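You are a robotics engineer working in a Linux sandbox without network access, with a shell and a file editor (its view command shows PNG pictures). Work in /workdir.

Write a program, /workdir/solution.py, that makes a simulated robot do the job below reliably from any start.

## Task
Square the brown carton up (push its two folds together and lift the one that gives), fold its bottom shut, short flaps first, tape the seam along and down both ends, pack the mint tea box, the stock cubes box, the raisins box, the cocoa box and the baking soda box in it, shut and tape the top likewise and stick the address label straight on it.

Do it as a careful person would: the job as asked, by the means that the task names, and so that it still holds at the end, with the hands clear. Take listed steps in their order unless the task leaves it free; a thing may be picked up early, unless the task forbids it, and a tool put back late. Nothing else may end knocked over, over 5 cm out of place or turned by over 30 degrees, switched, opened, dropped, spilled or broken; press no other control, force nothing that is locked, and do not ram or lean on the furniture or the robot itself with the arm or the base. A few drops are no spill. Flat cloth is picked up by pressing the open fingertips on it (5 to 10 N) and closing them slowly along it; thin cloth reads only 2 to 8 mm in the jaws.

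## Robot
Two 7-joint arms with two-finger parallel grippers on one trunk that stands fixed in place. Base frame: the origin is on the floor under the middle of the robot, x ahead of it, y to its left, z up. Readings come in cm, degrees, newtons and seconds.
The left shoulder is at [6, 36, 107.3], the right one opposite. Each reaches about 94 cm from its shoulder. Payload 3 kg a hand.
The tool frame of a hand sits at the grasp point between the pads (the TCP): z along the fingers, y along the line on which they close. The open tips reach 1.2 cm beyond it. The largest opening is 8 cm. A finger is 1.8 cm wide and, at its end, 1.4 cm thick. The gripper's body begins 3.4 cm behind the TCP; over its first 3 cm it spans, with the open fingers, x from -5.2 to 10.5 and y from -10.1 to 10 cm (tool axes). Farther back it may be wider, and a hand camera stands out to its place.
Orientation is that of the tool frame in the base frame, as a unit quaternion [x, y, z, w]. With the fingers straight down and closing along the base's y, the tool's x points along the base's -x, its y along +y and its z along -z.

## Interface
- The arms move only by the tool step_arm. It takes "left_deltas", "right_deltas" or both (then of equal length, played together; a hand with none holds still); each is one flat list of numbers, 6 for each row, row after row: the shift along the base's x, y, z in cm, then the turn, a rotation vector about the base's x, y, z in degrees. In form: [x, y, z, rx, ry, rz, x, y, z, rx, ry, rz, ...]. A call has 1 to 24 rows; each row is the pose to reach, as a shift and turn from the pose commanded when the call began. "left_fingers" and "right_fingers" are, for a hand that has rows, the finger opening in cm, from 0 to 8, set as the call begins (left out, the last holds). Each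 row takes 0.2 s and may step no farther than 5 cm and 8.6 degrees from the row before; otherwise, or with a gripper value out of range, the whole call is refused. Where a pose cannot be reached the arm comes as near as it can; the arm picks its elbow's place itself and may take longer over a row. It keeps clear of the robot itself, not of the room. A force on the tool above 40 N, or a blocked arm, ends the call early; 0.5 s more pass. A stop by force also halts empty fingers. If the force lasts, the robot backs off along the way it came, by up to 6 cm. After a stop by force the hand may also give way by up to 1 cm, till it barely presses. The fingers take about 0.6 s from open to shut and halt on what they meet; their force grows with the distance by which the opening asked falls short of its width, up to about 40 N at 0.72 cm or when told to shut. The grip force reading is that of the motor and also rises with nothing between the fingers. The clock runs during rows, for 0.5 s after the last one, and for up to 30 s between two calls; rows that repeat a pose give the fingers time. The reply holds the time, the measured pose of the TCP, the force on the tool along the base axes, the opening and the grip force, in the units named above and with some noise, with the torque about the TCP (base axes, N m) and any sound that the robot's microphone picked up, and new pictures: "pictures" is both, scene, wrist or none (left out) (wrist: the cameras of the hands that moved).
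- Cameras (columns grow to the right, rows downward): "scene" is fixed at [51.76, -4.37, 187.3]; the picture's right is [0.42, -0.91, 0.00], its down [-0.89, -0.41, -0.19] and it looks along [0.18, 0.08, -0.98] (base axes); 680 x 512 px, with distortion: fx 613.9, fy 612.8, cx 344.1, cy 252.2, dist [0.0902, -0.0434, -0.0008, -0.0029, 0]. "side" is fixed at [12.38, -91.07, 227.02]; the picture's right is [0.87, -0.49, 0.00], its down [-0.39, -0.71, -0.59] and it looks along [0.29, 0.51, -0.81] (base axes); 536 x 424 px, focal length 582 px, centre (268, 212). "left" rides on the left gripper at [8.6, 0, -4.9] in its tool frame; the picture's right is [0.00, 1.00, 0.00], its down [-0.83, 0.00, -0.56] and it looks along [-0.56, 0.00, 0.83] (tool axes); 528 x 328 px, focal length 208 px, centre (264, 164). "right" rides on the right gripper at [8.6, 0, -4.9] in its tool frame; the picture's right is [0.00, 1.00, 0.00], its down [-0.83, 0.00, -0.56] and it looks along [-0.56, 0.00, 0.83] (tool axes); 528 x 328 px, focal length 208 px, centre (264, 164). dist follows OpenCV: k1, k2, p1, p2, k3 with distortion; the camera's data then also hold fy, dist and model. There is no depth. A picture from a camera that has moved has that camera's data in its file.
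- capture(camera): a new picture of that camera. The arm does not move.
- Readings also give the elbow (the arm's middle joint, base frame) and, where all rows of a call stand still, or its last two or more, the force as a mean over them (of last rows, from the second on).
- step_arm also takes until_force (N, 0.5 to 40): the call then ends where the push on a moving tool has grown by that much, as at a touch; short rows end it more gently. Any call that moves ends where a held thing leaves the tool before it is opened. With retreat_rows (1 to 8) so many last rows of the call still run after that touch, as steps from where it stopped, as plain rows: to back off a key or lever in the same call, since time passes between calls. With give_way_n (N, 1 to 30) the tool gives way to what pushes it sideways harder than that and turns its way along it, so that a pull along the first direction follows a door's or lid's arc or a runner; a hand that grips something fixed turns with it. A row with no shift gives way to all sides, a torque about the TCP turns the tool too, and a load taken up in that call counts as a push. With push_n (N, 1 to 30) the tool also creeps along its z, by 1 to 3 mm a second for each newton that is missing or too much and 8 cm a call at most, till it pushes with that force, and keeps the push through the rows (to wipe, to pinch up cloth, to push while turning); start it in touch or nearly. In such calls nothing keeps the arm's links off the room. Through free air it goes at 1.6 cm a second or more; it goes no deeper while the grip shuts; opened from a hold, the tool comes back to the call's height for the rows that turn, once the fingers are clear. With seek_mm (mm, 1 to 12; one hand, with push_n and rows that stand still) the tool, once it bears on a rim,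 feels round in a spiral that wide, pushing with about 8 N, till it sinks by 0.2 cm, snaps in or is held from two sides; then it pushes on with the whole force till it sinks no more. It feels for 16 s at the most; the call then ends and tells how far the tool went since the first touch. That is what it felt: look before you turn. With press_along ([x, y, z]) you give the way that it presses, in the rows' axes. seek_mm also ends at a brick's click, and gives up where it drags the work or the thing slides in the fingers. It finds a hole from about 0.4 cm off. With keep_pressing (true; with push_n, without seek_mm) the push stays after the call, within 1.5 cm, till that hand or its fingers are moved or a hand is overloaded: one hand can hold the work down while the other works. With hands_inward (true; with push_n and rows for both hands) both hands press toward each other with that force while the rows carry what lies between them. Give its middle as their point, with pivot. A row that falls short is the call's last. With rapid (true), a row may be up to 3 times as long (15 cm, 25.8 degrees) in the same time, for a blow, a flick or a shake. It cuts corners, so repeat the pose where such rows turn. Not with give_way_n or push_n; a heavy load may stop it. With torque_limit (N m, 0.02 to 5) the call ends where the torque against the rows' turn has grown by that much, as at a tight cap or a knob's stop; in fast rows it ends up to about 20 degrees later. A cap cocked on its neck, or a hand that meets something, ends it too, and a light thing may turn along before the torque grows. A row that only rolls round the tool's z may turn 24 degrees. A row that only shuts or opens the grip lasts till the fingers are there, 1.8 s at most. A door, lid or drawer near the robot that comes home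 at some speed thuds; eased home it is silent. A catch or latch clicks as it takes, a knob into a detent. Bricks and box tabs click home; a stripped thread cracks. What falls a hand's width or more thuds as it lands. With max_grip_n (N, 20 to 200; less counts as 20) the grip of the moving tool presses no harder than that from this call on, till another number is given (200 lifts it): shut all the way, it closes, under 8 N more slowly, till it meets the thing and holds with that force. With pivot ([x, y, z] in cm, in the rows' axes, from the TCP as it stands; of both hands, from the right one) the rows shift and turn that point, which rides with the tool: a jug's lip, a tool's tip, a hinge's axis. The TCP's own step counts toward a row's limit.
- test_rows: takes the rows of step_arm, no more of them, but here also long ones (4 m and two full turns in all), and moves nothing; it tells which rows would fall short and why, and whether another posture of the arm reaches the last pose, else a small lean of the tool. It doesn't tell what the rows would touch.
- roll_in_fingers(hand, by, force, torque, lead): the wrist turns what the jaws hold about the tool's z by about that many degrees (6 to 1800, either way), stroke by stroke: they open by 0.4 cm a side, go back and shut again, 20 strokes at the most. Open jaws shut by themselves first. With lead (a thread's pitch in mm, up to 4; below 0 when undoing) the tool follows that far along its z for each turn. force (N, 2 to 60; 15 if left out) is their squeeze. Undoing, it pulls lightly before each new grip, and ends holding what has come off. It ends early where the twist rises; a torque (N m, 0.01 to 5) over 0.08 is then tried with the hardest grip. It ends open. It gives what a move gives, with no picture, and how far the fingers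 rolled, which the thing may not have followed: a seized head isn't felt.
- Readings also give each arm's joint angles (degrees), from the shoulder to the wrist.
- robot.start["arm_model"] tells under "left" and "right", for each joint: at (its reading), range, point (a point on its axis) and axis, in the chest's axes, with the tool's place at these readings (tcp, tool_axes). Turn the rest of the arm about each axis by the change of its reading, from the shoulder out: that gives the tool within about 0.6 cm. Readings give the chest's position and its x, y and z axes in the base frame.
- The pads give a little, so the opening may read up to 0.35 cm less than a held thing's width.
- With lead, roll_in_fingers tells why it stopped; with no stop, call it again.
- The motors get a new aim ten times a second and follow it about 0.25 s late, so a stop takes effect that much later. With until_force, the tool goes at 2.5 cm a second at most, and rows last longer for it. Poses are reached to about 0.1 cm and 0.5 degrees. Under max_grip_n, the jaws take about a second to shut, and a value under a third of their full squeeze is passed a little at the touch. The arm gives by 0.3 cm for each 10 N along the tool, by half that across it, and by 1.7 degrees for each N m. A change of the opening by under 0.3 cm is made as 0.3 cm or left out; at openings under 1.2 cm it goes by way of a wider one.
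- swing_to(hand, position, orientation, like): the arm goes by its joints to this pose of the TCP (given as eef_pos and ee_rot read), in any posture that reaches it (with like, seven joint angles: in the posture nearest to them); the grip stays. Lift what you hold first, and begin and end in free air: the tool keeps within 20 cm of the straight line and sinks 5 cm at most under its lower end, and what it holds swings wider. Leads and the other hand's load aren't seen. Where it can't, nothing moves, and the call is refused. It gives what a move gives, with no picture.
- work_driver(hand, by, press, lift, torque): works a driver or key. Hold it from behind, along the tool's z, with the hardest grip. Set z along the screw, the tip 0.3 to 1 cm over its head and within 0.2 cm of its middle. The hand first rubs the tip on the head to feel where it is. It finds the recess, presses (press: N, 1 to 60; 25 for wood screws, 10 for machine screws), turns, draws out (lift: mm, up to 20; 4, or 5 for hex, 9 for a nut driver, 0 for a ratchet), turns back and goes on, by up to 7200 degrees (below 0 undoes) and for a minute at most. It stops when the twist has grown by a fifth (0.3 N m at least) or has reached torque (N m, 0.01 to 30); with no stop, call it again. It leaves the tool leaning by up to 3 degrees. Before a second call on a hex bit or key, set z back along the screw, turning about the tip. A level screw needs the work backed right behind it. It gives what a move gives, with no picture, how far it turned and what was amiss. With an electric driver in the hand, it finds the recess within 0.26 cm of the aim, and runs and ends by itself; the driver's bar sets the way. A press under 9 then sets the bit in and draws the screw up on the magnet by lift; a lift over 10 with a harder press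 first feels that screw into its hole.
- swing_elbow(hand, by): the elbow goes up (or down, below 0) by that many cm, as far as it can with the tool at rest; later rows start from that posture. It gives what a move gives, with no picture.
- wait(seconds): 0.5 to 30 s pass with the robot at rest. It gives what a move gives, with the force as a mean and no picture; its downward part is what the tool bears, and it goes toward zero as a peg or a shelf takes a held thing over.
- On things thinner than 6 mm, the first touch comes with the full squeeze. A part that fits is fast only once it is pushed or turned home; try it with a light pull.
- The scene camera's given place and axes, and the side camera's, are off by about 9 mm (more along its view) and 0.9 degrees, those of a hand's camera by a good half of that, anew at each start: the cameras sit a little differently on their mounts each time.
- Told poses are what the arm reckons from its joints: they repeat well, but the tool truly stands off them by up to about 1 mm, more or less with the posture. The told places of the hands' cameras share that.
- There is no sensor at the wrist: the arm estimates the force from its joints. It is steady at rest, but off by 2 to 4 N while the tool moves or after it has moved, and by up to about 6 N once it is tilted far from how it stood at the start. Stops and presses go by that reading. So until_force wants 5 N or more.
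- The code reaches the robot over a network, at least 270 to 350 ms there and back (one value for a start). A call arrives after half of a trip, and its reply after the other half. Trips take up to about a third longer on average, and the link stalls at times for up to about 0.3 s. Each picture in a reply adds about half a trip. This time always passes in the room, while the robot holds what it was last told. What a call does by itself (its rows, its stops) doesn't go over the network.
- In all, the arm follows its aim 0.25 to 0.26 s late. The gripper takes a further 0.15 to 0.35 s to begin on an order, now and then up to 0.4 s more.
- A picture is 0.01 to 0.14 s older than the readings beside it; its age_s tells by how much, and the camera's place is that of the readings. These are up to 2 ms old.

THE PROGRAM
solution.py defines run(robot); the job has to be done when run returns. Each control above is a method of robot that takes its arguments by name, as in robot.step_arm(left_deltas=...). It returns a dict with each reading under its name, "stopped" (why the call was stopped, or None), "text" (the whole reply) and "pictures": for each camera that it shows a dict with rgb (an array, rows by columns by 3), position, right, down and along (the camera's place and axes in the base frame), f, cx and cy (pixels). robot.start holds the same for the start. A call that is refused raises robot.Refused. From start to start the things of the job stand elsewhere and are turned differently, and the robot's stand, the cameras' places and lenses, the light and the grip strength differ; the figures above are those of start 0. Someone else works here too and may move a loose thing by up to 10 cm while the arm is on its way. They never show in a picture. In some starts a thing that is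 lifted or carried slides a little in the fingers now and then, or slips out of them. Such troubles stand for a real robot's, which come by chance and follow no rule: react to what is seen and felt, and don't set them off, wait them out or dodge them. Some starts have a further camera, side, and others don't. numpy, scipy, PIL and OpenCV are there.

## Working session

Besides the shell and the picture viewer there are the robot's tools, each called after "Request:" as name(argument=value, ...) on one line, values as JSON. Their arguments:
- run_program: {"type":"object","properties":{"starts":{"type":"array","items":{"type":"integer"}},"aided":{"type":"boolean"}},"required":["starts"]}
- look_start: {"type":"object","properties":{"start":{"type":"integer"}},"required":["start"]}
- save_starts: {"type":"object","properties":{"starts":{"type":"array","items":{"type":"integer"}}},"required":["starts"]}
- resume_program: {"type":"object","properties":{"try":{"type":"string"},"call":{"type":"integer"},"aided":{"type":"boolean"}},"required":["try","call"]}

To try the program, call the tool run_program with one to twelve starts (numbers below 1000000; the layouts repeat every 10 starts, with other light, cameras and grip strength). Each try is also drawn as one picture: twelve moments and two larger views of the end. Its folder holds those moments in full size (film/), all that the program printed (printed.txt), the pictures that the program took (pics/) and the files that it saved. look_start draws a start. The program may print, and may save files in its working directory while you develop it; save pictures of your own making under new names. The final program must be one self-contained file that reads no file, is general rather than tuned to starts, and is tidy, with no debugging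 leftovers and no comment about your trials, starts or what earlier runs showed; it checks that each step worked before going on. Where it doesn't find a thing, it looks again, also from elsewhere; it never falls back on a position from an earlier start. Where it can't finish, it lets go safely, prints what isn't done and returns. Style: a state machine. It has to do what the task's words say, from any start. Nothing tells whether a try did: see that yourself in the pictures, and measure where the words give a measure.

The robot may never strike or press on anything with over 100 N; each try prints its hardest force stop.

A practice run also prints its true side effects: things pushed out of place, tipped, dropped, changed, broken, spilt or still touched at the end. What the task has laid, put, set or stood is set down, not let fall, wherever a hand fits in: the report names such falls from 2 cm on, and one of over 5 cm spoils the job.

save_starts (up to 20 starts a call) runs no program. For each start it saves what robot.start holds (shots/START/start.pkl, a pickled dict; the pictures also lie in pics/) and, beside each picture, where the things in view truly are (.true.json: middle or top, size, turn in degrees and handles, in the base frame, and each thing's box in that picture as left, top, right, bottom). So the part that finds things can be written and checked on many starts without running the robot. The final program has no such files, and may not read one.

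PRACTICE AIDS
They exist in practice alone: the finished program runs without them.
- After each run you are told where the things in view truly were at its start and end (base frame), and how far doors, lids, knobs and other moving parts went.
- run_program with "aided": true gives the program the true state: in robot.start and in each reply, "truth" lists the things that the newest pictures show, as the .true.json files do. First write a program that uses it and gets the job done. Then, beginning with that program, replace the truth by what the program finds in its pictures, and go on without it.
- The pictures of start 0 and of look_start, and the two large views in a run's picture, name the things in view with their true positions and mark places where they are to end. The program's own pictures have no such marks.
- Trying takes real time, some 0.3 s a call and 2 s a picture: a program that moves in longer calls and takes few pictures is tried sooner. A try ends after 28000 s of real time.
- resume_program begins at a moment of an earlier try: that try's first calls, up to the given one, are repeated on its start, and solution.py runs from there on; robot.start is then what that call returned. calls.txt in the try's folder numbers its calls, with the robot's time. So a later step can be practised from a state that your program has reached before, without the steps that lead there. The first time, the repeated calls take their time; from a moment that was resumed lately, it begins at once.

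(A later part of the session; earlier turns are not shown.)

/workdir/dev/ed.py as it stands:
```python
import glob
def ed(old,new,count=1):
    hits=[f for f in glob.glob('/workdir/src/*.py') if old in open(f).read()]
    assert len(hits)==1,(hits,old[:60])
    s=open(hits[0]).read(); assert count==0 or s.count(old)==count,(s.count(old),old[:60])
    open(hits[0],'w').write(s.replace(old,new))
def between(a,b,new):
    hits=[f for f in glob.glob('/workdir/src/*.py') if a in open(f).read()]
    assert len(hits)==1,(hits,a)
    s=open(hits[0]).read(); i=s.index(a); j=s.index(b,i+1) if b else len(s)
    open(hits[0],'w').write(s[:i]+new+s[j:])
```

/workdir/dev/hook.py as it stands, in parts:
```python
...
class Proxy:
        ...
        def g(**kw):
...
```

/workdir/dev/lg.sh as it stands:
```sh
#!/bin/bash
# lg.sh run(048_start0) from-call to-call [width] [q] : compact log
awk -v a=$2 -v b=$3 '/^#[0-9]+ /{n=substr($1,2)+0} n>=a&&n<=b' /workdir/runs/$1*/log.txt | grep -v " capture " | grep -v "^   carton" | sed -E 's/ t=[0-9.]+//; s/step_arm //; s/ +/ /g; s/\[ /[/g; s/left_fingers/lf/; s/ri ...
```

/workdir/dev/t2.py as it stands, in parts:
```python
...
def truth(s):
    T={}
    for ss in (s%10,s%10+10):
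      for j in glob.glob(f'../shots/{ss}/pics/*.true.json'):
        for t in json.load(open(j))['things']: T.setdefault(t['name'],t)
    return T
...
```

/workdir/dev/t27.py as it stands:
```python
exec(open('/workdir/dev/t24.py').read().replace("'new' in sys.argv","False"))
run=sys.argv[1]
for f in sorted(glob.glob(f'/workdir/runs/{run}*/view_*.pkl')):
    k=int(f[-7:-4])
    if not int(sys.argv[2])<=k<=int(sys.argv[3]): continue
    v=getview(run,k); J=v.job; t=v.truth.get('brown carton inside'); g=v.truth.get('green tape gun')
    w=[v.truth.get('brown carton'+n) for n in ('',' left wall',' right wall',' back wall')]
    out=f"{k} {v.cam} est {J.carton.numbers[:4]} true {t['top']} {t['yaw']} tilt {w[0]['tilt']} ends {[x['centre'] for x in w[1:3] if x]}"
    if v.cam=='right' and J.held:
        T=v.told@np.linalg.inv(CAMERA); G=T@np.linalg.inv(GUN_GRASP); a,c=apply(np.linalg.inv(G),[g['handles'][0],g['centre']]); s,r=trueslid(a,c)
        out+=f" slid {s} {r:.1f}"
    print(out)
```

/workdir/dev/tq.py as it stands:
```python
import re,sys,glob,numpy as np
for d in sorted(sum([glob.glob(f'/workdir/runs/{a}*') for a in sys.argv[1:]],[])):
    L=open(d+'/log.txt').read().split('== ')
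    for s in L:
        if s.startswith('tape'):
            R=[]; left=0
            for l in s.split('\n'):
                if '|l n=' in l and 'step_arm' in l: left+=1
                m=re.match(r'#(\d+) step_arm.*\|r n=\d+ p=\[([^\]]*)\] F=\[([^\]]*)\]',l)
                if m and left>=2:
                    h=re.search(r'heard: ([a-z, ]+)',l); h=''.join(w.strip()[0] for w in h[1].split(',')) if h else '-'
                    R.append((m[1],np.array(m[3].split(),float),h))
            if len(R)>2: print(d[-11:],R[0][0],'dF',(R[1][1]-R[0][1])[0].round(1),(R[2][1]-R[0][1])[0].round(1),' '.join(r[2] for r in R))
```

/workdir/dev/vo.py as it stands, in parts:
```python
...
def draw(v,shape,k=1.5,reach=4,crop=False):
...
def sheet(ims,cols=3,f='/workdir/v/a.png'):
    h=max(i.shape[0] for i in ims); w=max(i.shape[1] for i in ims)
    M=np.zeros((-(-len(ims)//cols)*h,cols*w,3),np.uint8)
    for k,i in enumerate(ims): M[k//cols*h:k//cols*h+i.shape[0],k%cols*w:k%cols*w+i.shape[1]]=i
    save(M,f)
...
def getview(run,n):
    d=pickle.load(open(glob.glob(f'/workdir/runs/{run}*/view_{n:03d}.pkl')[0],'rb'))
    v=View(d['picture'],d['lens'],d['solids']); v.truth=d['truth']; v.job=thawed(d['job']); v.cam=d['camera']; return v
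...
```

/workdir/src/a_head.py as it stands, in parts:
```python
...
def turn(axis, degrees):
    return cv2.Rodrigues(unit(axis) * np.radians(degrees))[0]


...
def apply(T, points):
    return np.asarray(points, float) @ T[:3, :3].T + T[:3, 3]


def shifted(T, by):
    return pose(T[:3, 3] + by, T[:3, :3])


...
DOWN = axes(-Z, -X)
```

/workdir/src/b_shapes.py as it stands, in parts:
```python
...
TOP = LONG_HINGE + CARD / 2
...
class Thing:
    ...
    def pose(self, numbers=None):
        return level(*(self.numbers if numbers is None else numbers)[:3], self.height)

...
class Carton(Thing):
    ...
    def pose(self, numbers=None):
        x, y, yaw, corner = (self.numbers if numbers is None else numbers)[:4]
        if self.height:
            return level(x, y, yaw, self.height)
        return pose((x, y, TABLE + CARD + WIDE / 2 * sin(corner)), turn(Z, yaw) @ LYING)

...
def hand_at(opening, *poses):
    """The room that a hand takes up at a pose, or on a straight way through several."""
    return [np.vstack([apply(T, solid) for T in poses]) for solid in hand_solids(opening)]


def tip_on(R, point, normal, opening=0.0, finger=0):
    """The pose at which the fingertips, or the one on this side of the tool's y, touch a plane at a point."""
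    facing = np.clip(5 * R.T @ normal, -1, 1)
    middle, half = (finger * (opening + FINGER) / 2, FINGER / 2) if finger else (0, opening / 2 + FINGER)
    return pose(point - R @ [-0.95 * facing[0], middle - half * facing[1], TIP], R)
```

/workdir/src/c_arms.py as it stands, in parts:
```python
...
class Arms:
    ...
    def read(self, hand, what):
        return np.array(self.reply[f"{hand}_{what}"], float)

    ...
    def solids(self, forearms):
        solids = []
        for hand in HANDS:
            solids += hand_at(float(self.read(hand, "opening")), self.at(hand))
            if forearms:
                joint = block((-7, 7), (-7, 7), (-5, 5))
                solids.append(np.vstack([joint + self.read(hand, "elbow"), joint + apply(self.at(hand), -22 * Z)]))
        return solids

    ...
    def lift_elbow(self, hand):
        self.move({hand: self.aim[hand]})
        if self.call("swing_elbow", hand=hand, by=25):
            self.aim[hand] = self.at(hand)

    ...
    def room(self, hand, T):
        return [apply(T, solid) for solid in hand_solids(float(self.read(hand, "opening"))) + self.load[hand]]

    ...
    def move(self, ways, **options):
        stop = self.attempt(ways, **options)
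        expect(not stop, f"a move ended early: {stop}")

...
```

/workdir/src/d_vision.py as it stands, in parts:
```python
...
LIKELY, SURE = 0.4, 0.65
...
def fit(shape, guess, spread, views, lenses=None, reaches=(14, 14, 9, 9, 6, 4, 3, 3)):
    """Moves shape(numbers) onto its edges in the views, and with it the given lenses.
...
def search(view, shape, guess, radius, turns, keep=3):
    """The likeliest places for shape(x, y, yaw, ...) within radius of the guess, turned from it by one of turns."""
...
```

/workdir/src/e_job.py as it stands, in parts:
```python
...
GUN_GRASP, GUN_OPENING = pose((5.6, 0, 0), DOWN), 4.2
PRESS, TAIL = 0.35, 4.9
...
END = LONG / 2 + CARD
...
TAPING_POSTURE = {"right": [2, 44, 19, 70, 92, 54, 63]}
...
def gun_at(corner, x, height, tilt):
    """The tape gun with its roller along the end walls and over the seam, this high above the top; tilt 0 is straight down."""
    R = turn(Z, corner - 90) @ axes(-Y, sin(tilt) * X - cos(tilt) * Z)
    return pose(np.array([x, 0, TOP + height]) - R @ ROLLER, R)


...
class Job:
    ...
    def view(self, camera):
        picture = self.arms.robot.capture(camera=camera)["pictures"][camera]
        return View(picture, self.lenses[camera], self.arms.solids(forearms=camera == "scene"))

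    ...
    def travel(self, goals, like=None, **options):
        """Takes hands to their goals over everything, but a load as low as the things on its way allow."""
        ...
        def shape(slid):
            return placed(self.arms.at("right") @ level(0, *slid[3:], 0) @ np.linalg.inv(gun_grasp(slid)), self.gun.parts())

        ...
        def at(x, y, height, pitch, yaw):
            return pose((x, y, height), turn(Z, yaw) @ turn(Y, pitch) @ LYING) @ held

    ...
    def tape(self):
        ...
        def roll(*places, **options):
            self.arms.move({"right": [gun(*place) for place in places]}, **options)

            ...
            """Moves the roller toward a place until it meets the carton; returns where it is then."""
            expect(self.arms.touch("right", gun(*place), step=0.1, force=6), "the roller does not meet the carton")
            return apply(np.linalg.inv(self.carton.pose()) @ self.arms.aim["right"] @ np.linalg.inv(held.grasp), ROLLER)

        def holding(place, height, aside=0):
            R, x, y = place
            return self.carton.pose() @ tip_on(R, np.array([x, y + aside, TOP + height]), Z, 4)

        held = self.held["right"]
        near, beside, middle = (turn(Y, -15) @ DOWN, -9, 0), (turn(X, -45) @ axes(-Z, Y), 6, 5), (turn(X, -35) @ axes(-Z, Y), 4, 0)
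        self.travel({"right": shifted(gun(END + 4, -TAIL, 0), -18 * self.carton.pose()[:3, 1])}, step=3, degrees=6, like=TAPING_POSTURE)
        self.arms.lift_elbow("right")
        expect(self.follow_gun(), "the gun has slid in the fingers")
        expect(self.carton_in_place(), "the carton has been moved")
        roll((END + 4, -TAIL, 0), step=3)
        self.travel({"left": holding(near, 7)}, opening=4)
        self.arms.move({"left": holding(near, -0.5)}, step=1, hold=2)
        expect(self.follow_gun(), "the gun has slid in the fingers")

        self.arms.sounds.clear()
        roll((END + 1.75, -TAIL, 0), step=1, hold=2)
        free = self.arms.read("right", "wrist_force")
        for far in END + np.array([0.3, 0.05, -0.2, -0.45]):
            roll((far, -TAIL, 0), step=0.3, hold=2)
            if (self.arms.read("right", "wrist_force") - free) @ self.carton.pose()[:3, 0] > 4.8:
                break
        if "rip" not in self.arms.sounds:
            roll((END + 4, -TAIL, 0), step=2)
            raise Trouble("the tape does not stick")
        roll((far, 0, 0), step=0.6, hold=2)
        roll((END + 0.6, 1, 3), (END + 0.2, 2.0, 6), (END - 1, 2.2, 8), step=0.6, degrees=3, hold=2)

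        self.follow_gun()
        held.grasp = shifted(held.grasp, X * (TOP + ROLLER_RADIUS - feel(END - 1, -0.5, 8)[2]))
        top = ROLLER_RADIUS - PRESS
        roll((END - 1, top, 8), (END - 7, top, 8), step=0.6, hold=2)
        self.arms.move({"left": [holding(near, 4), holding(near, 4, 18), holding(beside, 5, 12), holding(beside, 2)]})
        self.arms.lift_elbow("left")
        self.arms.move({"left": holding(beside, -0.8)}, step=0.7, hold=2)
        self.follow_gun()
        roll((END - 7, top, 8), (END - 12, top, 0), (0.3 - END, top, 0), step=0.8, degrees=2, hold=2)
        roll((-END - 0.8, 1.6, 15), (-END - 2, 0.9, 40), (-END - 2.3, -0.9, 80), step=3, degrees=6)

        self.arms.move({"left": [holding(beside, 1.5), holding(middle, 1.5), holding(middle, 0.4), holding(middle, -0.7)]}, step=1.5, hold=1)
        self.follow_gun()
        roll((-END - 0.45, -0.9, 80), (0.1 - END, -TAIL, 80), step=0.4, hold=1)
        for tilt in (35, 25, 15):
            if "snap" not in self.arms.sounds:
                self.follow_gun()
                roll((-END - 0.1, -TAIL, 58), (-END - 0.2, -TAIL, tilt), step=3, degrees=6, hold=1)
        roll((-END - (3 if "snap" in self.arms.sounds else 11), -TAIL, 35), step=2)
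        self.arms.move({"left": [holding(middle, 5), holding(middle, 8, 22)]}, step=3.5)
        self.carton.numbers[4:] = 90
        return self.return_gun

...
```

Request:
resume_program(try="runs/083_start33", call=115, aided=true)

```text
start 33: the program ran to its end; ended at 327 s after 33 calls; force stops 0; side effects: lp gun is still touched; picture: runs/085_start33/film.png
truly, at the start (base frame, cm): mint tea box middle [57.7, 35.3, 76.0], turned -165.0 degrees; brown carton inside top [66.5, 20.5, 81.8], turned -90.0 degrees; stock cubes box middle [62.7, 50.3, 75.3], turned -129.0 degrees; raisins box middle [88.7, 26.0, 75.6], turned -89.0 degrees; cocoa box middle [69.6, 39.8, 76.0], turned -124.0 degrees; baking soda box middle [84.0, 48.5, 75.5], turned -159.0 degrees; address label middle [61.5, -28.0, 81.5], turned -90.0 degrees; brown carton left bottom flap middle [62.5, 24.0, 74.8], turned to 0.0 degrees (shut 90.0, open 0.0); brown carton front bottom flap middle [62.1, 20.5, 74.2], turned to 0.0 degrees (shut 90.0, open 0.0); brown carton left wall middle [71.0, 24.0, 74.8], turned to 2.0 degrees (shut 90.0, open 0.0); brown carton right bottom flap middle [62.5, 2.0, 74.4], turned to -0.0 degrees (shut 90.0, open 0.0); brown carton back bottom flap middle [62.1, 5.5, 75.1], turned to 0.0 degrees (shut 90.0, open 0.0); brown carton left top flap middle [79.5, 24.0, 74.8], turned to 0.0 degrees (shut 90.0, open 0.0); brown carton front top flap middle [79.9, 20.5, 74.2], turned to 0.0 degrees (shut 90.0, open 0.0); label feeder middle [64.1, -28.0, 77.7], turned -90.0 degrees
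truly, at the end (base frame, cm): brown carton middle [63.0, 13.4, 86.6], turned 171.0 degrees; mint tea box middle [57.0, 44.2, 76.0], turned -135.0 degrees; brown carton inside top [61.7, 5.9, 91.1], turned 171.0 degrees; stock cubes box middle [62.7, 50.3, 75.3], turned -129.0 degrees; raisins box middle [88.7, 26.0, 75.6], turned -89.0 degrees; cocoa box middle [69.0, 43.9, 76.0], turned -180.0 degrees; baking soda box middle [84.0, 48.5, 75.5], turned -159.0 degrees; address label middle [61.5, -28.0, 81.5], turned -90.0 degrees; green tape gun middle [42.8, 7.7, 101.5], turned -14.0 degrees; brown carton right bottom flap middle [54.1, 7.0, 91.2], turned to 92.3 degrees (shut 90.0, open 0.0); brown carton right wall middle [50.4, 7.7, 86.6], turned to 87.4 degrees (shut 90.0, open 0.0); brown carton front bottom flap middle [62.4, 9.7, 91.7], turned to 90.4 degrees (shut 90.0, open 0.0); brown carton left bottom flap middle [68.7, 4.9, 91.1], turned to 94.1 degrees (shut 90.0, open 0.0); brown carton back bottom flap middle [60.5, 2.2, 91.7], turned to 90.4 degrees (shut 90.0, open 0.0); brown carton left wall middle [72.4, 4.1, 86.6], turned to 87.4 degrees (shut 90.0, open 0.0); brown carton front top flap middle [63.0, 13.3, 77.8], turned to 1.4 degrees (shut 90.0, open 0.0)
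truly, parts that move: brown carton left bottom flap turns from 90 (shut) to 0 (open) degrees: 0 at the start, 0 to 94.1 on the way, 94.1 at the end; brown carton front bottom flap turns from 90 (shut) to 0 (open) degrees: 0 at the start, 0 to 90.4 on the way, 90.4 at the end; brown carton left wall turns from 90 (shut) to 0 (open) degrees: 2 at the start, 2 to 87.5 on the way, 87.4 at the end; brown carton right bottom flap turns from 90 (shut) to 0 (open) degrees: -0 at the start, -0 to 92.4 on the way, 92.3 at the end; brown carton back bottom flap turns from 90 (shut) to 0 (open) degrees: 0 at the start, 0 to 90.4 on the way, 90.4 at the end; brown carton left top flap turns from 90 (shut) to 0 (open) degrees: 0 at the start, 0 to 0 on the way, 0 at the end; brown carton front top flap turns from 90 (shut) to 0 (open) degrees: 0 at the start, 0 to 1.4 on the way, 1.4 at the end; brown carton back top flap turns from 90 (shut) to 0 (open) degrees: 1.4 at the start, 1 to 1.5 on the way, 1 at the end
halted
```

```bash
cd /workdir/dev; ./lg.sh 085_start33 125 160 130 | grep -v "fit ? 1 views"|grep -v '|l'; python3 t27.py 085_start33 116 161 | cut -c1-170
```

```text
#125 |r p=[77.4 2.7 104.9] F=[-2.2 0.2 -6.9] 
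#126 |r p=[76.1 2.8 104.9] F=[1.6 -0.8 -6.8] heard: rip
#127 |r p=[75.9 2.8 105.0] F=[1.6 -0.4 -6.9] 
#128 |r p=[75.6 2.9 104.9] F=[1.0 -0.2 -6.7] 
#129 |r p=[75.4 2.9 104.9] F=[0.8 -0.6 -7.1] 
#130 |r p=[75.4 3.0 109.9] F=[-0.7 -2.1 -4.9] heard: rip, rip
#131 |r p=[72.2 3.5 112.3] F=[-2.8 -0.8 -9.1] 
#133 until_force=6 |r p=[72.2 3.6 111.2] F=[-3.0 0.2 -6.3] stopped in row 14 TOUCH
#134 |r p=[66.3 4.5 111.2] F=[-2.4 -0.9 3.1] heard: rip, rip
#140 |r p=[53.5 6.1 110.9] F=[-0.2 -0.7 2.1] heard: rip, rip, rip
#141 |r p=[31.0 10.2 97.3] F=[-2.1 1.3 -7.4] 
#144 |r p=[32.8 9.9 93.3] F=[-9.8 -0.3 -6.6] 
#146 |r p=[42.1 8.1 103.7] F=[-8.6 0.0 -6.7] heard: snap
#147 |r p=[39.4 8.5 103.7] F=[-3.1 -0.7 -7.4] 
119 right est [61.24  5.23 -7.98 87.19] true [61.5, 5.3, 91.1] 172.0 tilt 90 ends [[72.3, 3.7, 86.6]] slid [-0.22  0.06 -0.39] 0.2
120 scene est [61.24  5.23 -7.98 87.19] true [61.5, 5.3, 91.1] 172.0 tilt 90 ends [[72.3, 3.7, 86.6]]
124 right est [61.24  5.23 -7.98 87.19] true [61.6, 5.9, 91.1] 170.0 tilt 90 ends [[72.3, 3.7, 86.6], [50.2, 7.8, 86.6]] slid [-0.19  0.02 -0.41] 0.2
132 right est [61.24  5.23 -7.98 87.19] true [61.6, 5.9, 91.1] 170.0 tilt 90 ends [[72.3, 3.7, 86.6], [50.2, 7.8, 86.6]] slid [-0.11  0.02 -0.5 ] 0.2
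139 right est [61.24  5.23 -7.98 87.19] true [61.6, 5.8, 91.1] 170.0 tilt 90 ends [[72.3, 3.7, 86.6], [50.2, 7.8, 86.6]] slid [-0.13 -0.01 -0.41] 0.2
143 right est [61.24  5.23 -7.98 87.19] true [61.6, 5.8, 91.1] 170.0 tilt 90 ends [[72.3, 3.7, 86.6], [50.3, 7.8, 86.6]] slid [-0.17  0.05 -0.32] 0.1
145 right est [61.24  5.23 -7.98 87.19] true [61.8, 5.8, 91.1] 171.0 tilt 90 ends [[72.3, 3.7, 86.6], [50.5, 7.7, 86.6]] slid [-0.16  0.05 -0.41] 0.4
```

```bash
cd /workdir/dev; python3 - <<'E'
from ed import *
between('''        free = self.arms.read("right", "wrist_force")
''','''        if "rip" not in self.arms.sounds:''','''        for far in (END + 0.1, END - 0.4):
            roll((far, -TAIL, 0), step=0.3, hold=2)
            if "rip" in self.arms.sounds:
                break
''')
ed('''        if "rip" not in self.arms.sounds:
            roll((END + 4''','''        else:
            roll((END + 4''')
ed('''        self.arms.move({"left": holding(near, -0.5)}, step=1, hold=2)
''','''        self.arms.move({"left": holding(near, -0.5)}, step=1, hold=2)
        follow_carton()
''')
ed('''holding(middle, -0.7)]}, step=1.5, hold=1)
''','''holding(middle, -0.7)]}, step=1.5, hold=1)
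        follow_carton()
''')
ed('''        held = self.held["right"]
        near, beside''','''        def follow_carton():
            """Notes how far the holding hand has pushed the carton."""
            shut = np.r_[self.carton.numbers[:4], [90] * 4]
            numbers, support = fit(self.carton.shape, shut, [0.5, 1, 3, *[0.1] * 5], [self.view("left"), self.view("scene")])
            if support > LIKELY:
                self.carton.numbers[:3] = numbers[:3]

        held = self.held["right"]
        near, beside''')
ed('''            solids += hand_at(float(self.read(hand, "opening")), self.at(hand))
''','''            solids += self.room(hand, self.at(hand))
''')
E
./build.py resume=083_start33:115 stop=return_gun
```

```text
/workdir/runs/083_start33/state_115_tape.pkl
```

Request:
resume_program(try="runs/083_start33", call=115, aided=true)

```text
start 33: the program ran to its end; ended at 323 s after 32 calls; force stops 0; side effects: lp gun is still touched; picture: runs/086_start33/film.png
truly, at the start (base frame, cm): mint tea box middle [57.7, 35.3, 76.0], turned -165.0 degrees; brown carton inside top [66.5, 20.5, 81.8], turned -90.0 degrees; stock cubes box middle [62.7, 50.3, 75.3], turned -129.0 degrees; raisins box middle [88.7, 26.0, 75.6], turned -89.0 degrees; cocoa box middle [69.6, 39.8, 76.0], turned -124.0 degrees; baking soda box middle [84.0, 48.5, 75.5], turned -159.0 degrees; address label middle [61.5, -28.0, 81.5], turned -90.0 degrees; brown carton left bottom flap middle [62.5, 24.0, 74.8], turned to 0.0 degrees (shut 90.0, open 0.0); brown carton front bottom flap middle [62.1, 20.5, 74.2], turned to 0.0 degrees (shut 90.0, open 0.0); brown carton left wall middle [71.0, 24.0, 74.8], turned to 2.0 degrees (shut 90.0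, open 0.0); brown carton right bottom flap middle [62.5, 2.0, 74.4], turned to -0.0 degrees (shut 90.0, open 0.0); brown carton back bottom flap middle [62.1, 5.5, 75.1], turned to 0.0 degrees (shut 90.0, open 0.0); brown carton left top flap middle [79.5, 24.0, 74.8], turned to 0.0 degrees (shut 90.0, open 0.0); brown carton front top flap middle [79.9, 20.5, 74.2], turned to 0.0 degrees (shut 90.0, open 0.0); label feeder middle [64.1, -28.0, 77.7], turned -90.0 degrees
truly, at the end (base frame, cm): brown carton middle [62.9, 13.3, 86.6], turned 170.0 degrees; mint tea box middle [57.0, 44.2, 76.0], turned -135.0 degrees; brown carton inside top [61.6, 5.8, 91.1], turned 170.0 degrees; stock cubes box middle [62.7, 50.3, 75.3], turned -129.0 degrees; raisins box middle [88.7, 26.0, 75.6], turned -89.0 degrees; cocoa box middle [69.0, 43.9, 76.0], turned -180.0 degrees; baking soda box middle [84.0, 48.5, 75.5], turned -159.0 degrees; address label middle [61.5, -28.0, 81.5], turned -90.0 degrees; green tape gun middle [43.2, 9.1, 101.3], turned -12.0 degrees; brown carton right bottom flap middle [53.9, 6.9, 91.2], turned to 92.3 degrees (shut 90.0, open 0.0); brown carton right wall middle [50.2, 7.7, 86.6], turned to 87.5 degrees (shut 90.0, open 0.0); brown carton front bottom flap middle [62.2, 9.6, 91.7], turned to 90.4 degrees (shut 90.0, open 0.0); brown carton left bottom flap middle [68.5, 4.7, 91.1], turned to 94.1 degrees (shut 90.0, open 0.0); brown carton back bottom flap middle [60.3, 2.1, 91.7], turned to 90.4 degrees (shut 90.0, open 0.0); brown carton right top flap middle [50.2, 7.8, 78.2], turned to -0.0 degrees (shut 90.0, open 0.0); brown carton left wall middle [72.3, 3.9, 86.6], turned to 87.5 degrees (shut 90.0, open 0.0)
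truly, parts that move: brown carton left bottom flap turns from 90 (shut) to 0 (open) degrees: 0 at the start, 0 to 94.1 on the way, 94.1 at the end; brown carton front bottom flap turns from 90 (shut) to 0 (open) degrees: 0 at the start, 0 to 90.4 on the way, 90.4 at the end; brown carton left wall turns from 90 (shut) to 0 (open) degrees: 2 at the start, 2 to 87.5 on the way, 87.5 at the end; brown carton right bottom flap turns from 90 (shut) to 0 (open) degrees: -0 at the start, -0 to 92.4 on the way, 92.3 at the end; brown carton back bottom flap turns from 90 (shut) to 0 (open) degrees: 0 at the start, 0 to 90.4 on the way, 90.4 at the end; brown carton left top flap turns from 90 (shut) to 0 (open) degrees: 0 at the start, 0 to 0 on the way, 0 at the end; brown carton front top flap turns from 90 (shut) to 0 (open) degrees: 0 at the start, 0 to 0 on the way, 0 at the end; brown carton back top flap turns from 90 (shut) to 0 (open) degrees: 1.4 at the start, 1.4 to 1.4 on the way, 1.4 at the end
halted
```

```bash
cd /workdir/dev; python3 tq.py 086; grep "fit carton" ../runs/086*/log.txt | sed -E 's/ +/ /g'; python3 t27.py 086_start33 116 161 | cut -c1-130; cat > t28.py <<'E'
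exec(open('/workdir/dev/vo.py').read())
ims=[]
for a in sys.argv[2:]:
    v=getview(sys.argv[1],int(a)); C=v.job.carton; n=np.r_[C.numbers[:4],[90]*4]
    n,s=fit(C.shape,n,[.5,1,3,*[.1]*5],[v]); print(a,n[:3],round(s,2)); ims.append(draw(v,C.shape(n),k=1)[:400,:560] if v.cam!='scene' else draw(v,C.shape(n),k=1)[110:440,80:620])
sheet(ims,2)
E
python3 t28.py 086_start33 124 125 $(ls ../runs/086*/view_14[3-6].pkl | sed -E 's/.*view_([0-9]+).pkl/\1/' | head -2)
```

```text
086_start33 127 dF 4.3 3.1 - r - - sr rr rrr - rr -
 fit carton 1 views [61.2 5.2 -8. 87.2 51.7 94.1 52.8 89.3] -> [61.3 5.2 -8. 87.2 51.5 94.1 52.5 89.3] 1.00
 fit carton 2 views [61.2 5.2 -8. 87.2 90. 90. 90. 90. ] -> [ 61.3 5.9 -10.3 87.2 90. 90. 90. 90. ] 0.85
 fit carton 2 views [ 61.3 5.9 -10.3 87.2 90. 90. 90. 90. ] -> [61.3 5.8 -9.6 87.2 90. 90. 90. 90. ] 0.98
119 right est [61.24  5.23 -7.98 87.19] true [61.5, 5.3, 91.1] 172.0 tilt 90 ends [[72.3, 3.7, 86.6]] slid [-0.23  0.01 -0.33] 0.2
120 scene est [61.24  5.23 -7.98 87.19] true [61.5, 5.3, 91.1] 172.0 tilt 90 ends [[72.3, 3.7, 86.6]]
124 left est [61.24  5.23 -7.98 87.19] true [61.5, 5.8, 91.1] 170.0 tilt 90 ends [[72.3, 3.7, 86.6], [50.1, 7.7, 86.6]]
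125 scene est [61.24  5.23 -7.98 87.19] true [61.5, 5.8, 91.1] 170.0 tilt 90 ends [[72.3, 3.7, 86.6], [50.1, 7.7, 86.6]]
126 right est [ 61.28   5.89 -10.26  87.19] true [61.5, 5.8, 91.1] 170.0 tilt 90 ends [[72.3, 3.7, 86.6], [50.1, 7.7, 86.6]] slid 
131 right est [ 61.28   5.89 -10.26  87.19] true [61.4, 5.8, 91.1] 170.0 tilt 90 ends [[72.3, 3.7, 86.6], [50.1, 7.7, 86.6]] slid 
138 right est [ 61.28   5.89 -10.26  87.19] true [61.5, 5.8, 91.1] 170.0 tilt 90 ends [[72.2, 4.0, 86.6], [50.1, 7.7, 86.6]] slid 
142 left est [ 61.28   5.89 -10.26  87.19] true [61.5, 5.8, 91.1] 170.0 tilt 90 ends [[72.2, 3.9, 86.6], [50.1, 7.7, 86.6]]
143 scene est [ 61.28   5.89 -10.26  87.19] true [61.5, 5.8, 91.1] 170.0 tilt 90 ends [[72.2, 3.9, 86.6], [50.1, 7.7, 86.6]]
144 right est [61.3   5.78 -9.64 87.19] true [61.5, 5.8, 91.1] 170.0 tilt 90 ends [[72.2, 3.9, 86.6], [50.1, 7.7, 86.6]] slid [-0.
124 [ 61.28   5.89 -10.33] 0.82
125 [61.16  5.71 -9.25] 1.0
143 [61.3   5.78 -9.64] 0.98
144 [61.38  5.54 -9.84] 1.0
```

View /workdir/v/a.png

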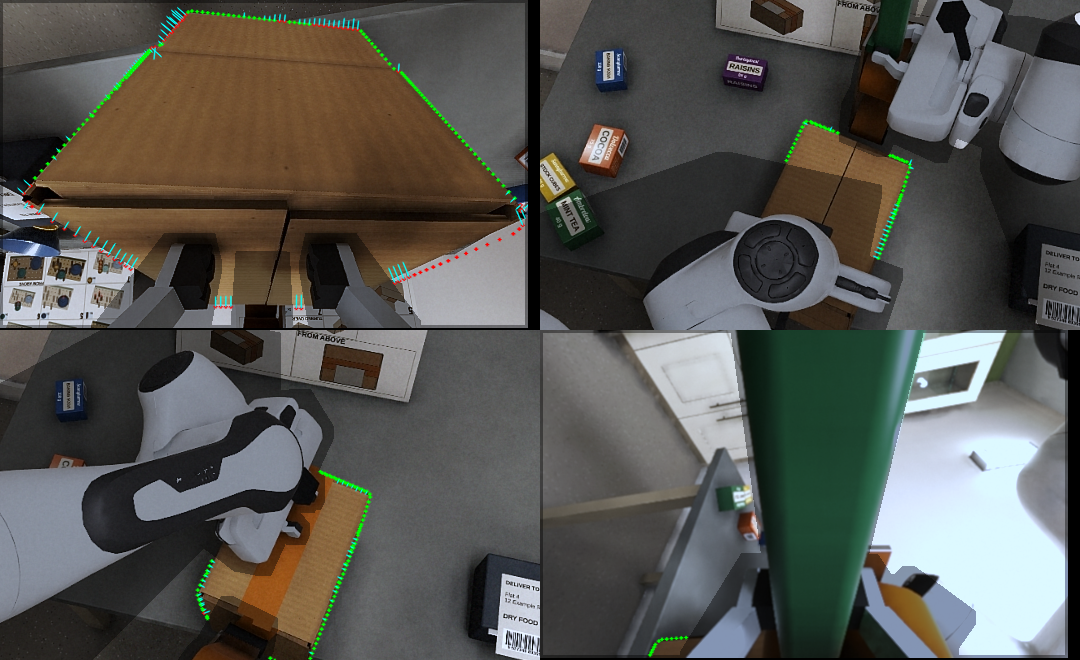

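```bash
cd /workdir/dev; cat > p10.py <<'E'
self=job; held=self.held["right"]; A=self.arms
def gun(x,h,t,lat=0,tw=0): return self.carton.pose()@pose((0,lat,0))@gun_at(self.carton.numbers[3]+tw,x,h,t)@held.grasp
def holding(place,height,aside=0):
    R,x,y=place; return self.carton.pose()@tip_on(R,np.array([x,y+aside,TOP+height]),Z,4)
near=(turn(Y,-15)@DOWN,-9,0)
self.travel({"right":shifted(gun(END+4,-TAIL,0),-18*self.carton.pose()[:3,1])},step=3,degrees=6,like=TAPING_POSTURE)
A.lift_elbow("right"); A.move({"right":gun(END+4,-TAIL,0)},step=3)
self.travel({"left":holding(near,7)},opening=4); A.move({"left":holding(near,-0.5)},step=1,hold=2)
def fc():
    n,s=fit(self.carton.shape,np.r_[self.carton.numbers[:4],[90]*4],[.5,1,3,*[.1]*5],[self.view("left"),self.view("scene")]); self.carton.numbers[:3]=n[:3]
fc()
def snd():
    s=''.join(w[0] for w in A.sounds); A.sounds.clear(); return s or '-'
print('grip',A.read('right','finger_force'))
for d,lat,tw,t,st in CONF:
    A.move({"right":[gun(END+4,-TAIL,t,lat,tw),gun(END+1.75,-TAIL,t,lat,tw)]},step=2,hold=2); snd(); F0=A.read('right','wrist_force'); out=[]
    for h,step in ((-TAIL,.3),(-3.3,st),(-1.7,st),(0,st)):
        A.move({"right":gun(END+d,h,t,lat,tw)},step=step,hold=2); out.append(f"{(A.read('right','wrist_force')-F0)[0]:.1f}{snd()}({A.read('right','opening'):.2f})")
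    A.move({"right":[gun(END+4,1,t,lat,tw),gun(END+4,14,t,lat,tw)]},step=3)
    print((d,lat,tw,t,st),' '.join(out),snd())
    A.move({"right":gun(END+4,-TAIL,0)},step=3)
raise Halt
E
(echo "CONF=[(.1,0,0,0,.6),(.6,0,0,0,.6),(-.5,0,0,0,.6),(.1,0,3,0,.6),(.1,0,-3,0,.6),(.1,.6,0,0,.6),(.1,-.6,0,0,.6),(.1,0,0,-8,.6),(.1,0,0,8,.6),(.1,0,0,0,.2),(.1,0,0,0,.6)]"; cat p10.py) > p.py; ./build.py resume=083_start33:115 patch=@p.py
```

```text
/workdir/runs/083_start33/state_115_tape.pkl
```

Request:
resume_program(try="runs/083_start33", call=115)

```text
start 33: the program ran to its end; ended at 430 s after 85 calls; force stops 0; side effects: lp carton back bottom is still touched; lp carton front bottom is still touched; picture: runs/087_start33/film.png
truly, at the start (base frame, cm): mint tea box middle [57.7, 35.3, 76.0], turned -165.0 degrees; brown carton inside top [66.5, 20.5, 81.8], turned -90.0 degrees; stock cubes box middle [62.7, 50.3, 75.3], turned -129.0 degrees; raisins box middle [88.7, 26.0, 75.6], turned -89.0 degrees; cocoa box middle [69.6, 39.8, 76.0], turned -124.0 degrees; baking soda box middle [84.0, 48.5, 75.5], turned -159.0 degrees; address label middle [61.5, -28.0, 81.5], turned -90.0 degrees; brown carton left bottom flap middle [62.5, 24.0, 74.8], turned to 0.0 degrees (shut 90.0, open 0.0); brown carton front bottom flap middle [62.1, 20.5, 74.2], turned to 0.0 degrees (shut 90.0, open 0.0); brown carton left wall middle [71.0, 24.0, 74.8], turned to 2.0 degrees (shut 90.0, open 0.0); brown carton right bottom flap middle [62.5, 2.0, 74.4], turned to -0.0 degrees (shut 90.0, open 0.0); brown carton back bottom flap middle [62.1, 5.5, 75.1], turned to 0.0 degrees (shut 90.0, open 0.0); brown carton left top flap middle [79.5, 24.0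, 74.8], turned to 0.0 degrees (shut 90.0, open 0.0); brown carton front top flap middle [79.9, 20.5, 74.2], turned to 0.0 degrees (shut 90.0, open 0.0); label feeder middle [64.1, -28.0, 77.7], turned -90.0 degrees
truly, at the end (base frame, cm): brown carton middle [62.7, 13.4, 86.6], turned 171.0 degrees; mint tea box middle [57.0, 44.2, 76.0], turned -135.0 degrees; brown carton inside top [61.5, 5.8, 91.1], turned 171.0 degrees; stock cubes box middle [62.7, 50.3, 75.3], turned -129.0 degrees; raisins box middle [88.7, 26.0, 75.6], turned -89.0 degrees; cocoa box middle [69.0, 43.9, 76.0], turned -180.0 degrees; baking soda box middle [84.0, 48.5, 75.5], turned -159.0 degrees; address label middle [61.5, -28.0, 81.5], turned -90.0 degrees; brown carton right bottom flap middle [53.9, 6.9, 91.2], turned to 92.3 degrees (shut 90.0, open 0.0); brown carton right wall middle [50.1, 7.7, 86.6], turned to 87.4 degrees (shut 90.0, open 0.0); brown carton back bottom flap middle [60.2, 2.1, 91.9], turned to 87.3 degrees (shut 90.0, open 0.0); brown carton front bottom flap middle [62.1, 9.6, 91.8], turned to 88.1 degrees (shut 90.0, open 0.0); brown carton back wall middle [59.6, -1.7, 86.6], turned to 92.6 degrees (shut 90.0, open 0.0); brown carton right top flap middle [50.1, 7.7, 78.1], turned to -0.0 degrees (shut 90.0, open 0.0); brown carton left bottom flap middle [68.5, 4.8, 91.1], turned to 94.0 degrees (shut 90.0, open 0.0); brown carton back top flap middle [59.6, -1.6, 77.8], turned to 1.0 degrees (shut 90.0, open 0.0)
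truly, parts that move: brown carton left bottom flap turns from 90 (shut) to 0 (open) degrees: 0 at the start, 0 to 94.1 on the way, 94 at the end; brown carton front bottom flap turns from 90 (shut) to 0 (open) degrees: 0 at the start, 0 to 90.4 on the way, 88.1 at the end; brown carton left wall turns from 90 (shut) to 0 (open) degrees: 2 at the start, 2 to 2 on the way, 2 at the end; brown carton right bottom flap turns from 90 (shut) to 0 (open) degrees: -0 at the start, -0 to 92.4 on the way, 92.3 at the end; brown carton back bottom flap turns from 90 (shut) to 0 (open) degrees: 0 at the start, 0 to 90.4 on the way, 87.3 at the end; brown carton left top flap turns from 90 (shut) to 0 (open) degrees: 0 at the start, 0 to 0 on the way, 0 at the end; brown carton front top flap turns from 90 (shut) to 0 (open) degrees: 0 at the start, 0 to 0.5 on the way, 0.5 at the end; brown carton back top flap turns from 90 (shut) to 0 (open) degrees: 1.4 at the start, 1 to 1.4 on the way, 1 at the end
grip 22.9
(0.1, 0, 0, 0, 0.6) 4.0r(2.23) 3.4-(2.24) 2.3-(2.24) 3.1-(2.24) s
(0.6, 0, 0, 0, 0.6) 3.1-(2.20) 2.9-(2.20) 2.9-(2.20) 1.5-(2.20) -
(-0.5, 0, 0, 0, 0.6) 4.6r(2.28) 3.4-(2.28) 4.4r(2.29) 3.2r(2.29) s
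(0.1, 0, 3, 0, 0.6) 4.9r(2.22) 4.1-(2.23) 3.7-(2.23) 1.6-(2.23) s
(0.1, 0, -3, 0, 0.6) 4.0r(2.23) 1.9-(2.23) 1.5-(2.23) 2.7-(2.23) s
(0.1, 0.6, 0, 0, 0.6) 4.2-(2.22) 2.9-(2.23) 1.5-(2.23) 1.4-(2.23) -
(0.1, -0.6, 0, 0, 0.6) 2.9r(2.22) 2.1-(2.22) 2.1-(2.22) 2.2-(2.23) s
(0.1, 0, 0, -8, 0.6) 4.7-(2.23) 2.8-(2.24) 2.2-(2.24) 3.2-(2.24) -
(0.1, 0, 0, 8, 0.6) 4.2-(2.22) 4.7-(2.22) 4.4-(2.22) 3.9-(2.22) -
(0.1, 0, 0, 0, 0.2) 3.7-(2.23) 2.0-(2.23) 2.5-(2.23) 1.1-(2.23) -
(0.1, 0, 0, 0, 0.6) 4.8-(2.22) 4.3-(2.22) 4.6-(2.22) 4.2-(2.22) -
expect:raise Trouble(complaint) < move:expect(not stop, f"a move ended early: {stop}") < <module>: < run:exec(PATCH, globals() | dict(job=job)) Trouble('a move ended early: stopped in row 7 (right hand): the held thing left the tool; the commanded pose is now the measured one')
```

```bash
cd /workdir/dev; cat > tr.py <<'E'
import re,sys,glob,numpy as np
for d in sorted(sum([glob.glob(f'/workdir/runs/{a}*') for a in sys.argv[1:]],[])):
    R=[]; grip=0
    for l in open(d+'/log.txt'):
        m=re.match(r'#(\d+) step_arm.*\|r n=\d+ p=\[([^\]]*)\] F=\[([^\]]*)\] M=\[([^\]]*)\] o=([\d.]+)',l)
        if m:
            h=re.search(r'heard: ([a-z, ]+)',l); h=''.join(w.strip()[0] for w in h[1].split(',')) if h else '-'
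            R.append((int(m[1]),np.array(m[2].split(),float),np.array(m[3].split(),float),np.array(m[4].split(','),float),float(m[5]),h))
    for k in range(1,len(R)-2):
        a,b=R[k],R[k+1]; dp=b[1]-a[1]; d0=a[1]-R[k-1][1]
        if a[1][0]>70 and 2.1<a[4]<2.4 and -2.6<dp[0]<-1 and abs(dp[2])<.3 and -2.8<d0[0]<-1.5 and abs(d0[2])<.6:
            out=[]
            for r in R[k+1:k+7]:
                if r[1][2]-a[1][2]>5.6: break
                out.append(f"{(a[3]-r[3])[1]/.176:.1f}{r[5]}" + ('^' if r[1][2]-a[1][2]>1 else '')+f"[{r[4]-a[4]:.2f}]")
            print(d[-11:],a[0],' '.join(out))
E
python3 tr.py 063 083 084 085 086 087
```

```text
063_start20 98 4.4r[0.00] 4.3r^[0.00]
063_start21 119 4.5r[0.00] 2.2rr^[0.00]
063_start23 135 4.1-[0.02] 1.9-^[0.02]
063_start23 201 5.3r[0.02] 3.1rr^[0.03]
063_start24 105 5.6-[0.03] 2.4-^[0.03]
063_start25 106 4.1-[0.00] 4.6rr^[0.00]
063_start25 309 6.4r[0.02] 5.7srr^[0.02]
063_start26 116 6.1r[0.00] 2.8r^[0.00]
063_start26 300 6.6r[0.03] 3.5rr^[0.03]
063_start27 111 4.5-[0.00] 4.4-^[0.04]
063_start28 126 4.2r[0.04] 0.9r^[0.04]
063_start28 346 5.3r[0.04] 3.2rr^[0.04]
063_start29 106 5.2-[0.00] 1.8-^[0.00]
063_start29 179 4.9r[0.00] 1.7rr^[0.00]
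063_start29 376 5.8r[0.00] 2.2rr^[0.00]
083_start30 108 4.0r[0.00] 2.8r^[0.00]
083_start30 151 4.3r[0.00] 1.4r^[0.00]
083_start30 193 4.1r[0.04] 1.7r^[0.04]
083_start30 236 4.4r[0.04] 1.5r^[0.00]
083_start31 112 4.4r[0.04] 2.0rr^[0.04]
083_start31 163 4.7r[0.04] 2.4r^[0.04]
083_start32 150 6.5r[0.03] 3.1rr^[0.04]
083_start32 305 6.5r[0.02] 4.8rr^[0.03]
083_start33 124 3.4-[0.03] -0.1-[0.02] -1.6-[0.02] -1.0-[0.02] -0.9-[0.02] -0.9-[2.01]
083_start33 154 3.4r[0.08] 4.3-^[0.08]
083_start33 211 4.8-[0.03] 0.6-[0.00] -0.4-[0.00] 1.2-[0.00] -0.3-[0.00] -0.1-[2.00]
083_start33 267 3.1-[0.06] -0.7-[0.02] -3.6-[0.02] -0.3-[0.02] 0.1-[0.02] -0.5-[2.02]
084_start33 125 4.6-[0.03] 5.1r[0.05] 5.4-[0.08] 5.1-[0.10] 3.5-^[0.10]
084_start33 197 2.6r[0.04] 2.3-[0.06] 2.3-[0.09] 2.3-[0.11] 2.2r^[0.11]
085_start33 125 3.7r[0.03] 4.6-[0.05] 4.9-[0.08] 5.2-[0.09] 4.2rr^[0.10]
086_start33 127 3.0r[0.06] 3.1-^[0.06]
087_start33 124 4.4r[0.05] 4.6-^[0.06] 4.6-^[0.06] 3.2-^[0.06]
087_start33 138 3.8r[0.10] 3.0-^[0.10] 3.6r^[0.11] 2.0r^[0.11]
087_start33 145 5.7r[0.04] 4.3-^[0.05] 3.7-^[0.05] 4.5-^[0.05]
087_start33 152 4.8r[0.05] 4.1-^[0.05] 3.3-^[0.05] 3.1-^[0.05]
087_start33 159 4.0-[0.04] 3.2-^[0.05] 3.2-^[0.05] 3.4-^[0.05]
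087_start33 166 3.7r[0.04] 4.0-^[0.04] 3.2-^[0.04] 2.3-^[0.05]
087_start33 187 4.8-[0.05] 4.8-^[0.05] 3.7-^[0.05] 4.3-^[0.05]
087_start33 194 2.9-[0.04] 3.4-^[0.04] 3.8-^[0.04] 3.2-^[0.04]
```

```bash
cd /workdir/dev; python3 - <<'E'
s=open('p10.py').read()
i=s.index("for d,lat")
s=s[:i]+'''for d,e,lat,t in CONF:
    A.move({"right":gun(END+4,-TAIL,t,lat)},step=2)
    self.view('right'); g=A.robot.truth['green tape gun']; a,c=apply(GUN_GRASP@np.linalg.inv(A.at('right')),[g['handles'][0],g['centre']])
    A.move({"right":gun(END+1.75,-TAIL,t,lat)},step=2,hold=2); snd(); F0=A.read('right','wrist_force'); out=[]
    for h,x,step in ((-TAIL,d,.3),(0,e,.6)):
        A.move({"right":gun(END+x,h,t,lat)},step=step,hold=2); out.append(f"{(A.read('right','wrist_force')-F0)[0]:.1f}{snd()}({A.read('right','opening'):.2f})")
    A.move({"right":[gun(END+4,1,t,lat),gun(END+4,14,t,lat)]},step=3)
    print((d,e,lat,t),' '.join(out),snd(),a,c-[9.35,1.72,0])
    A.move({"right":gun(END+4,-TAIL,0)},step=3)
raise Halt
'''
open('p11.py','w').write(s)
E
(echo "CONF=[(0,-1.3,0,0),(.1,.1,0,0),(-1.3,-1.3,0,0),(-.5,-.5,0,0),(0,-1.3,.6,0),(0,-1.3,-.6,0),(0,-1.3,0,8),(0,-1.3,0,-8),(.1,.1,0,0),(0,-1.3,0,0)]"; cat p11.py) > p.py; ./build.py resume=083_start33:115 patch=@p.py
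```

```text
/workdir/runs/083_start33/state_115_tape.pkl
```

Request:
resume_program(try="runs/083_start33", call=115, aided=true)

```text
start 33: the program ran to its end; ended at 406 s after 78 calls; force stops 0; side effects: lp carton back bottom is still touched; lp carton front bottom is still touched; lp gun is still touched; picture: runs/088_start33/film.png
truly, at the start (base frame, cm): mint tea box middle [57.7, 35.3, 76.0], turned -165.0 degrees; brown carton inside top [66.5, 20.5, 81.8], turned -90.0 degrees; stock cubes box middle [62.7, 50.3, 75.3], turned -129.0 degrees; raisins box middle [88.7, 26.0, 75.6], turned -89.0 degrees; cocoa box middle [69.6, 39.8, 76.0], turned -124.0 degrees; baking soda box middle [84.0, 48.5, 75.5], turned -159.0 degrees; address label middle [61.5, -28.0, 81.5], turned -90.0 degrees; brown carton left bottom flap middle [62.5, 24.0, 74.8], turned to 0.0 degrees (shut 90.0, open 0.0); brown carton front bottom flap middle [62.1, 20.5, 74.2], turned to 0.0 degrees (shut 90.0, open 0.0); brown carton left wall middle [71.0, 24.0, 74.8], turned to 2.0 degrees (shut 90.0, open 0.0); brown carton right bottom flap middle [62.5, 2.0, 74.4], turned to -0.0 degrees (shut 90.0, open 0.0); brown carton back bottom flap middle [62.1, 5.5, 75.1], turned to 0.0 degrees (shut 90.0, open 0.0); brown carton left top flap middle [79.5, 24.0, 74.8], turned to 0.0 degrees (shut 90.0, open 0.0); brown carton front top flap middle [79.9, 20.5, 74.2], turned to 0.0 degrees (shut 90.0, open 0.0); label feeder middle [64.1, -28.0, 77.7], turned -90.0 degrees
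truly, at the end (base frame, cm): brown carton middle [62.8, 13.4, 86.6], turned 171.0 degrees; mint tea box middle [57.0, 44.2, 76.0], turned -135.0 degrees; brown carton inside top [61.6, 5.8, 91.1], turned 171.0 degrees; stock cubes box middle [62.7, 50.3, 75.3], turned -129.0 degrees; raisins box middle [88.7, 26.0, 75.6], turned -89.0 degrees; cocoa box middle [69.0, 43.9, 76.0], turned -180.0 degrees; baking soda box middle [84.0, 48.5, 75.5], turned -159.0 degrees; address label middle [61.5, -28.0, 81.5], turned -90.0 degrees; brown carton right bottom flap middle [54.0, 6.9, 91.2], turned to 92.3 degrees (shut 90.0, open 0.0); brown carton right wall middle [50.2, 7.7, 86.6], turned to 87.4 degrees (shut 90.0, open 0.0); green tape gun middle [81.5, 2.1, 99.6], turned 79.0 degrees; brown carton back bottom flap middle [60.3, 2.1, 91.7], turned to 90.4 degrees (shut 90.0, open 0.0); brown carton front bottom flap middle [62.2, 9.6, 91.7], turned to 90.4 degrees (shut 90.0, open 0.0); brown carton back wall middle [59.7, -1.7, 86.6], turned to 92.6 degrees (shut 90.0, open 0.0); brown carton right top flap middle [50.2, 7.7, 78.1], turned to -0.0 degrees (shut 90.0, open 0.0); brown carton left bottom flap middle [68.6, 4.8, 91.1], turned to 94.0 degrees (shut 90.0, open 0.0)
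truly, parts that move: brown carton left bottom flap turns from 90 (shut) to 0 (open) degrees: 0 at the start, 0 to 94.1 on the way, 94 at the end; brown carton front bottom flap turns from 90 (shut) to 0 (open) degrees: 0 at the start, 0 to 90.4 on the way, 90.4 at the end; brown carton left wall turns from 90 (shut) to 0 (open) degrees: 2 at the start, 2 to 2 on the way, 2 at the end; brown carton right bottom flap turns from 90 (shut) to 0 (open) degrees: -0 at the start, -0 to 92.4 on the way, 92.3 at the end; brown carton back bottom flap turns from 90 (shut) to 0 (open) degrees: 0 at the start, 0 to 90.4 on the way, 90.4 at the end; brown carton left top flap turns from 90 (shut) to 0 (open) degrees: 0 at the start, 0 to 0 on the way, 0 at the end; brown carton front top flap turns from 90 (shut) to 0 (open) degrees: 0 at the start, 0 to 0.5 on the way, 0.5 at the end; brown carton back top flap turns from 90 (shut) to 0 (open) degrees: 1.4 at the start, 1.4 to 1.4 on the way, 1.4 at the end
grip 22.9
(0, -1.3, 0, 0) 5.1r(2.24) 5.3r(2.38) s [-0.2 -0.   0.1] [-0.1  0.  -0. ]
(0.1, 0.1, 0, 0) 3.0-(2.23) 2.7-(2.23) - [ 0.1 -0.   0.1] [ 0.1 -0.  -0. ]
(-1.3, -1.3, 0, 0) 3.2r(2.36) 3.0r(2.38) s [ 0.2 -0.   0.1] [ 0.1 -0.  -0. ]
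(-0.5, -0.5, 0, 0) 5.0-(2.28) 3.0r(2.29) s [ 0.4 -0.   0.1] [ 0.3 -0.  -0. ]
(0, -1.3, 0.6, 0) 3.4-(2.23) 2.6r(2.35) s [ 0.5 -0.   0.1] [ 0.4 -0.   0. ]
(0, -1.3, -0.6, 0) 3.8-(2.23) 4.2r(2.35) s [0.8 0.  0.1] [0.7 0.  0. ]
(0, -1.3, 0, 8) 3.6-(2.22) 2.3r(2.34) s [ 1.  -0.1  0.1] [ 0.9 -0.  -0.1]
(0, -1.3, 0, -8) 2.7-(2.26) 1.8r(2.38) s [1.2 0.1 0.2] [1.2 0.1 0. ]
(0.1, 0.1, 0, 0) 3.3-(2.23) 2.2-(2.23) - [1.3 0.  0.2] [ 1.4  0.  -0. ]
(0, -1.3, 0, 0) 4.6-(2.23) 5.7r(2.35) s [ 1.4 -0.   0.2] [ 1.3 -0.  -0. ]
halted
```

```bash
cd /workdir/dev; python3 - <<'E'
from ed import *
ed("for far in (END + 0.1, END - 0.4):","for far in (END - 0.7, END - 1.3):")
ed("roll((far, 0, 0), step=0.6, hold=2)","roll((far - 0.6, 0, 0), step=0.6, hold=2)")
ed('''        for tilt in (35, 25, 15):
''','''        self.arms.sounds.clear()
        for tilt in (35, 25, 15):
''')
E
./build.py
```

```text
(no output)
```

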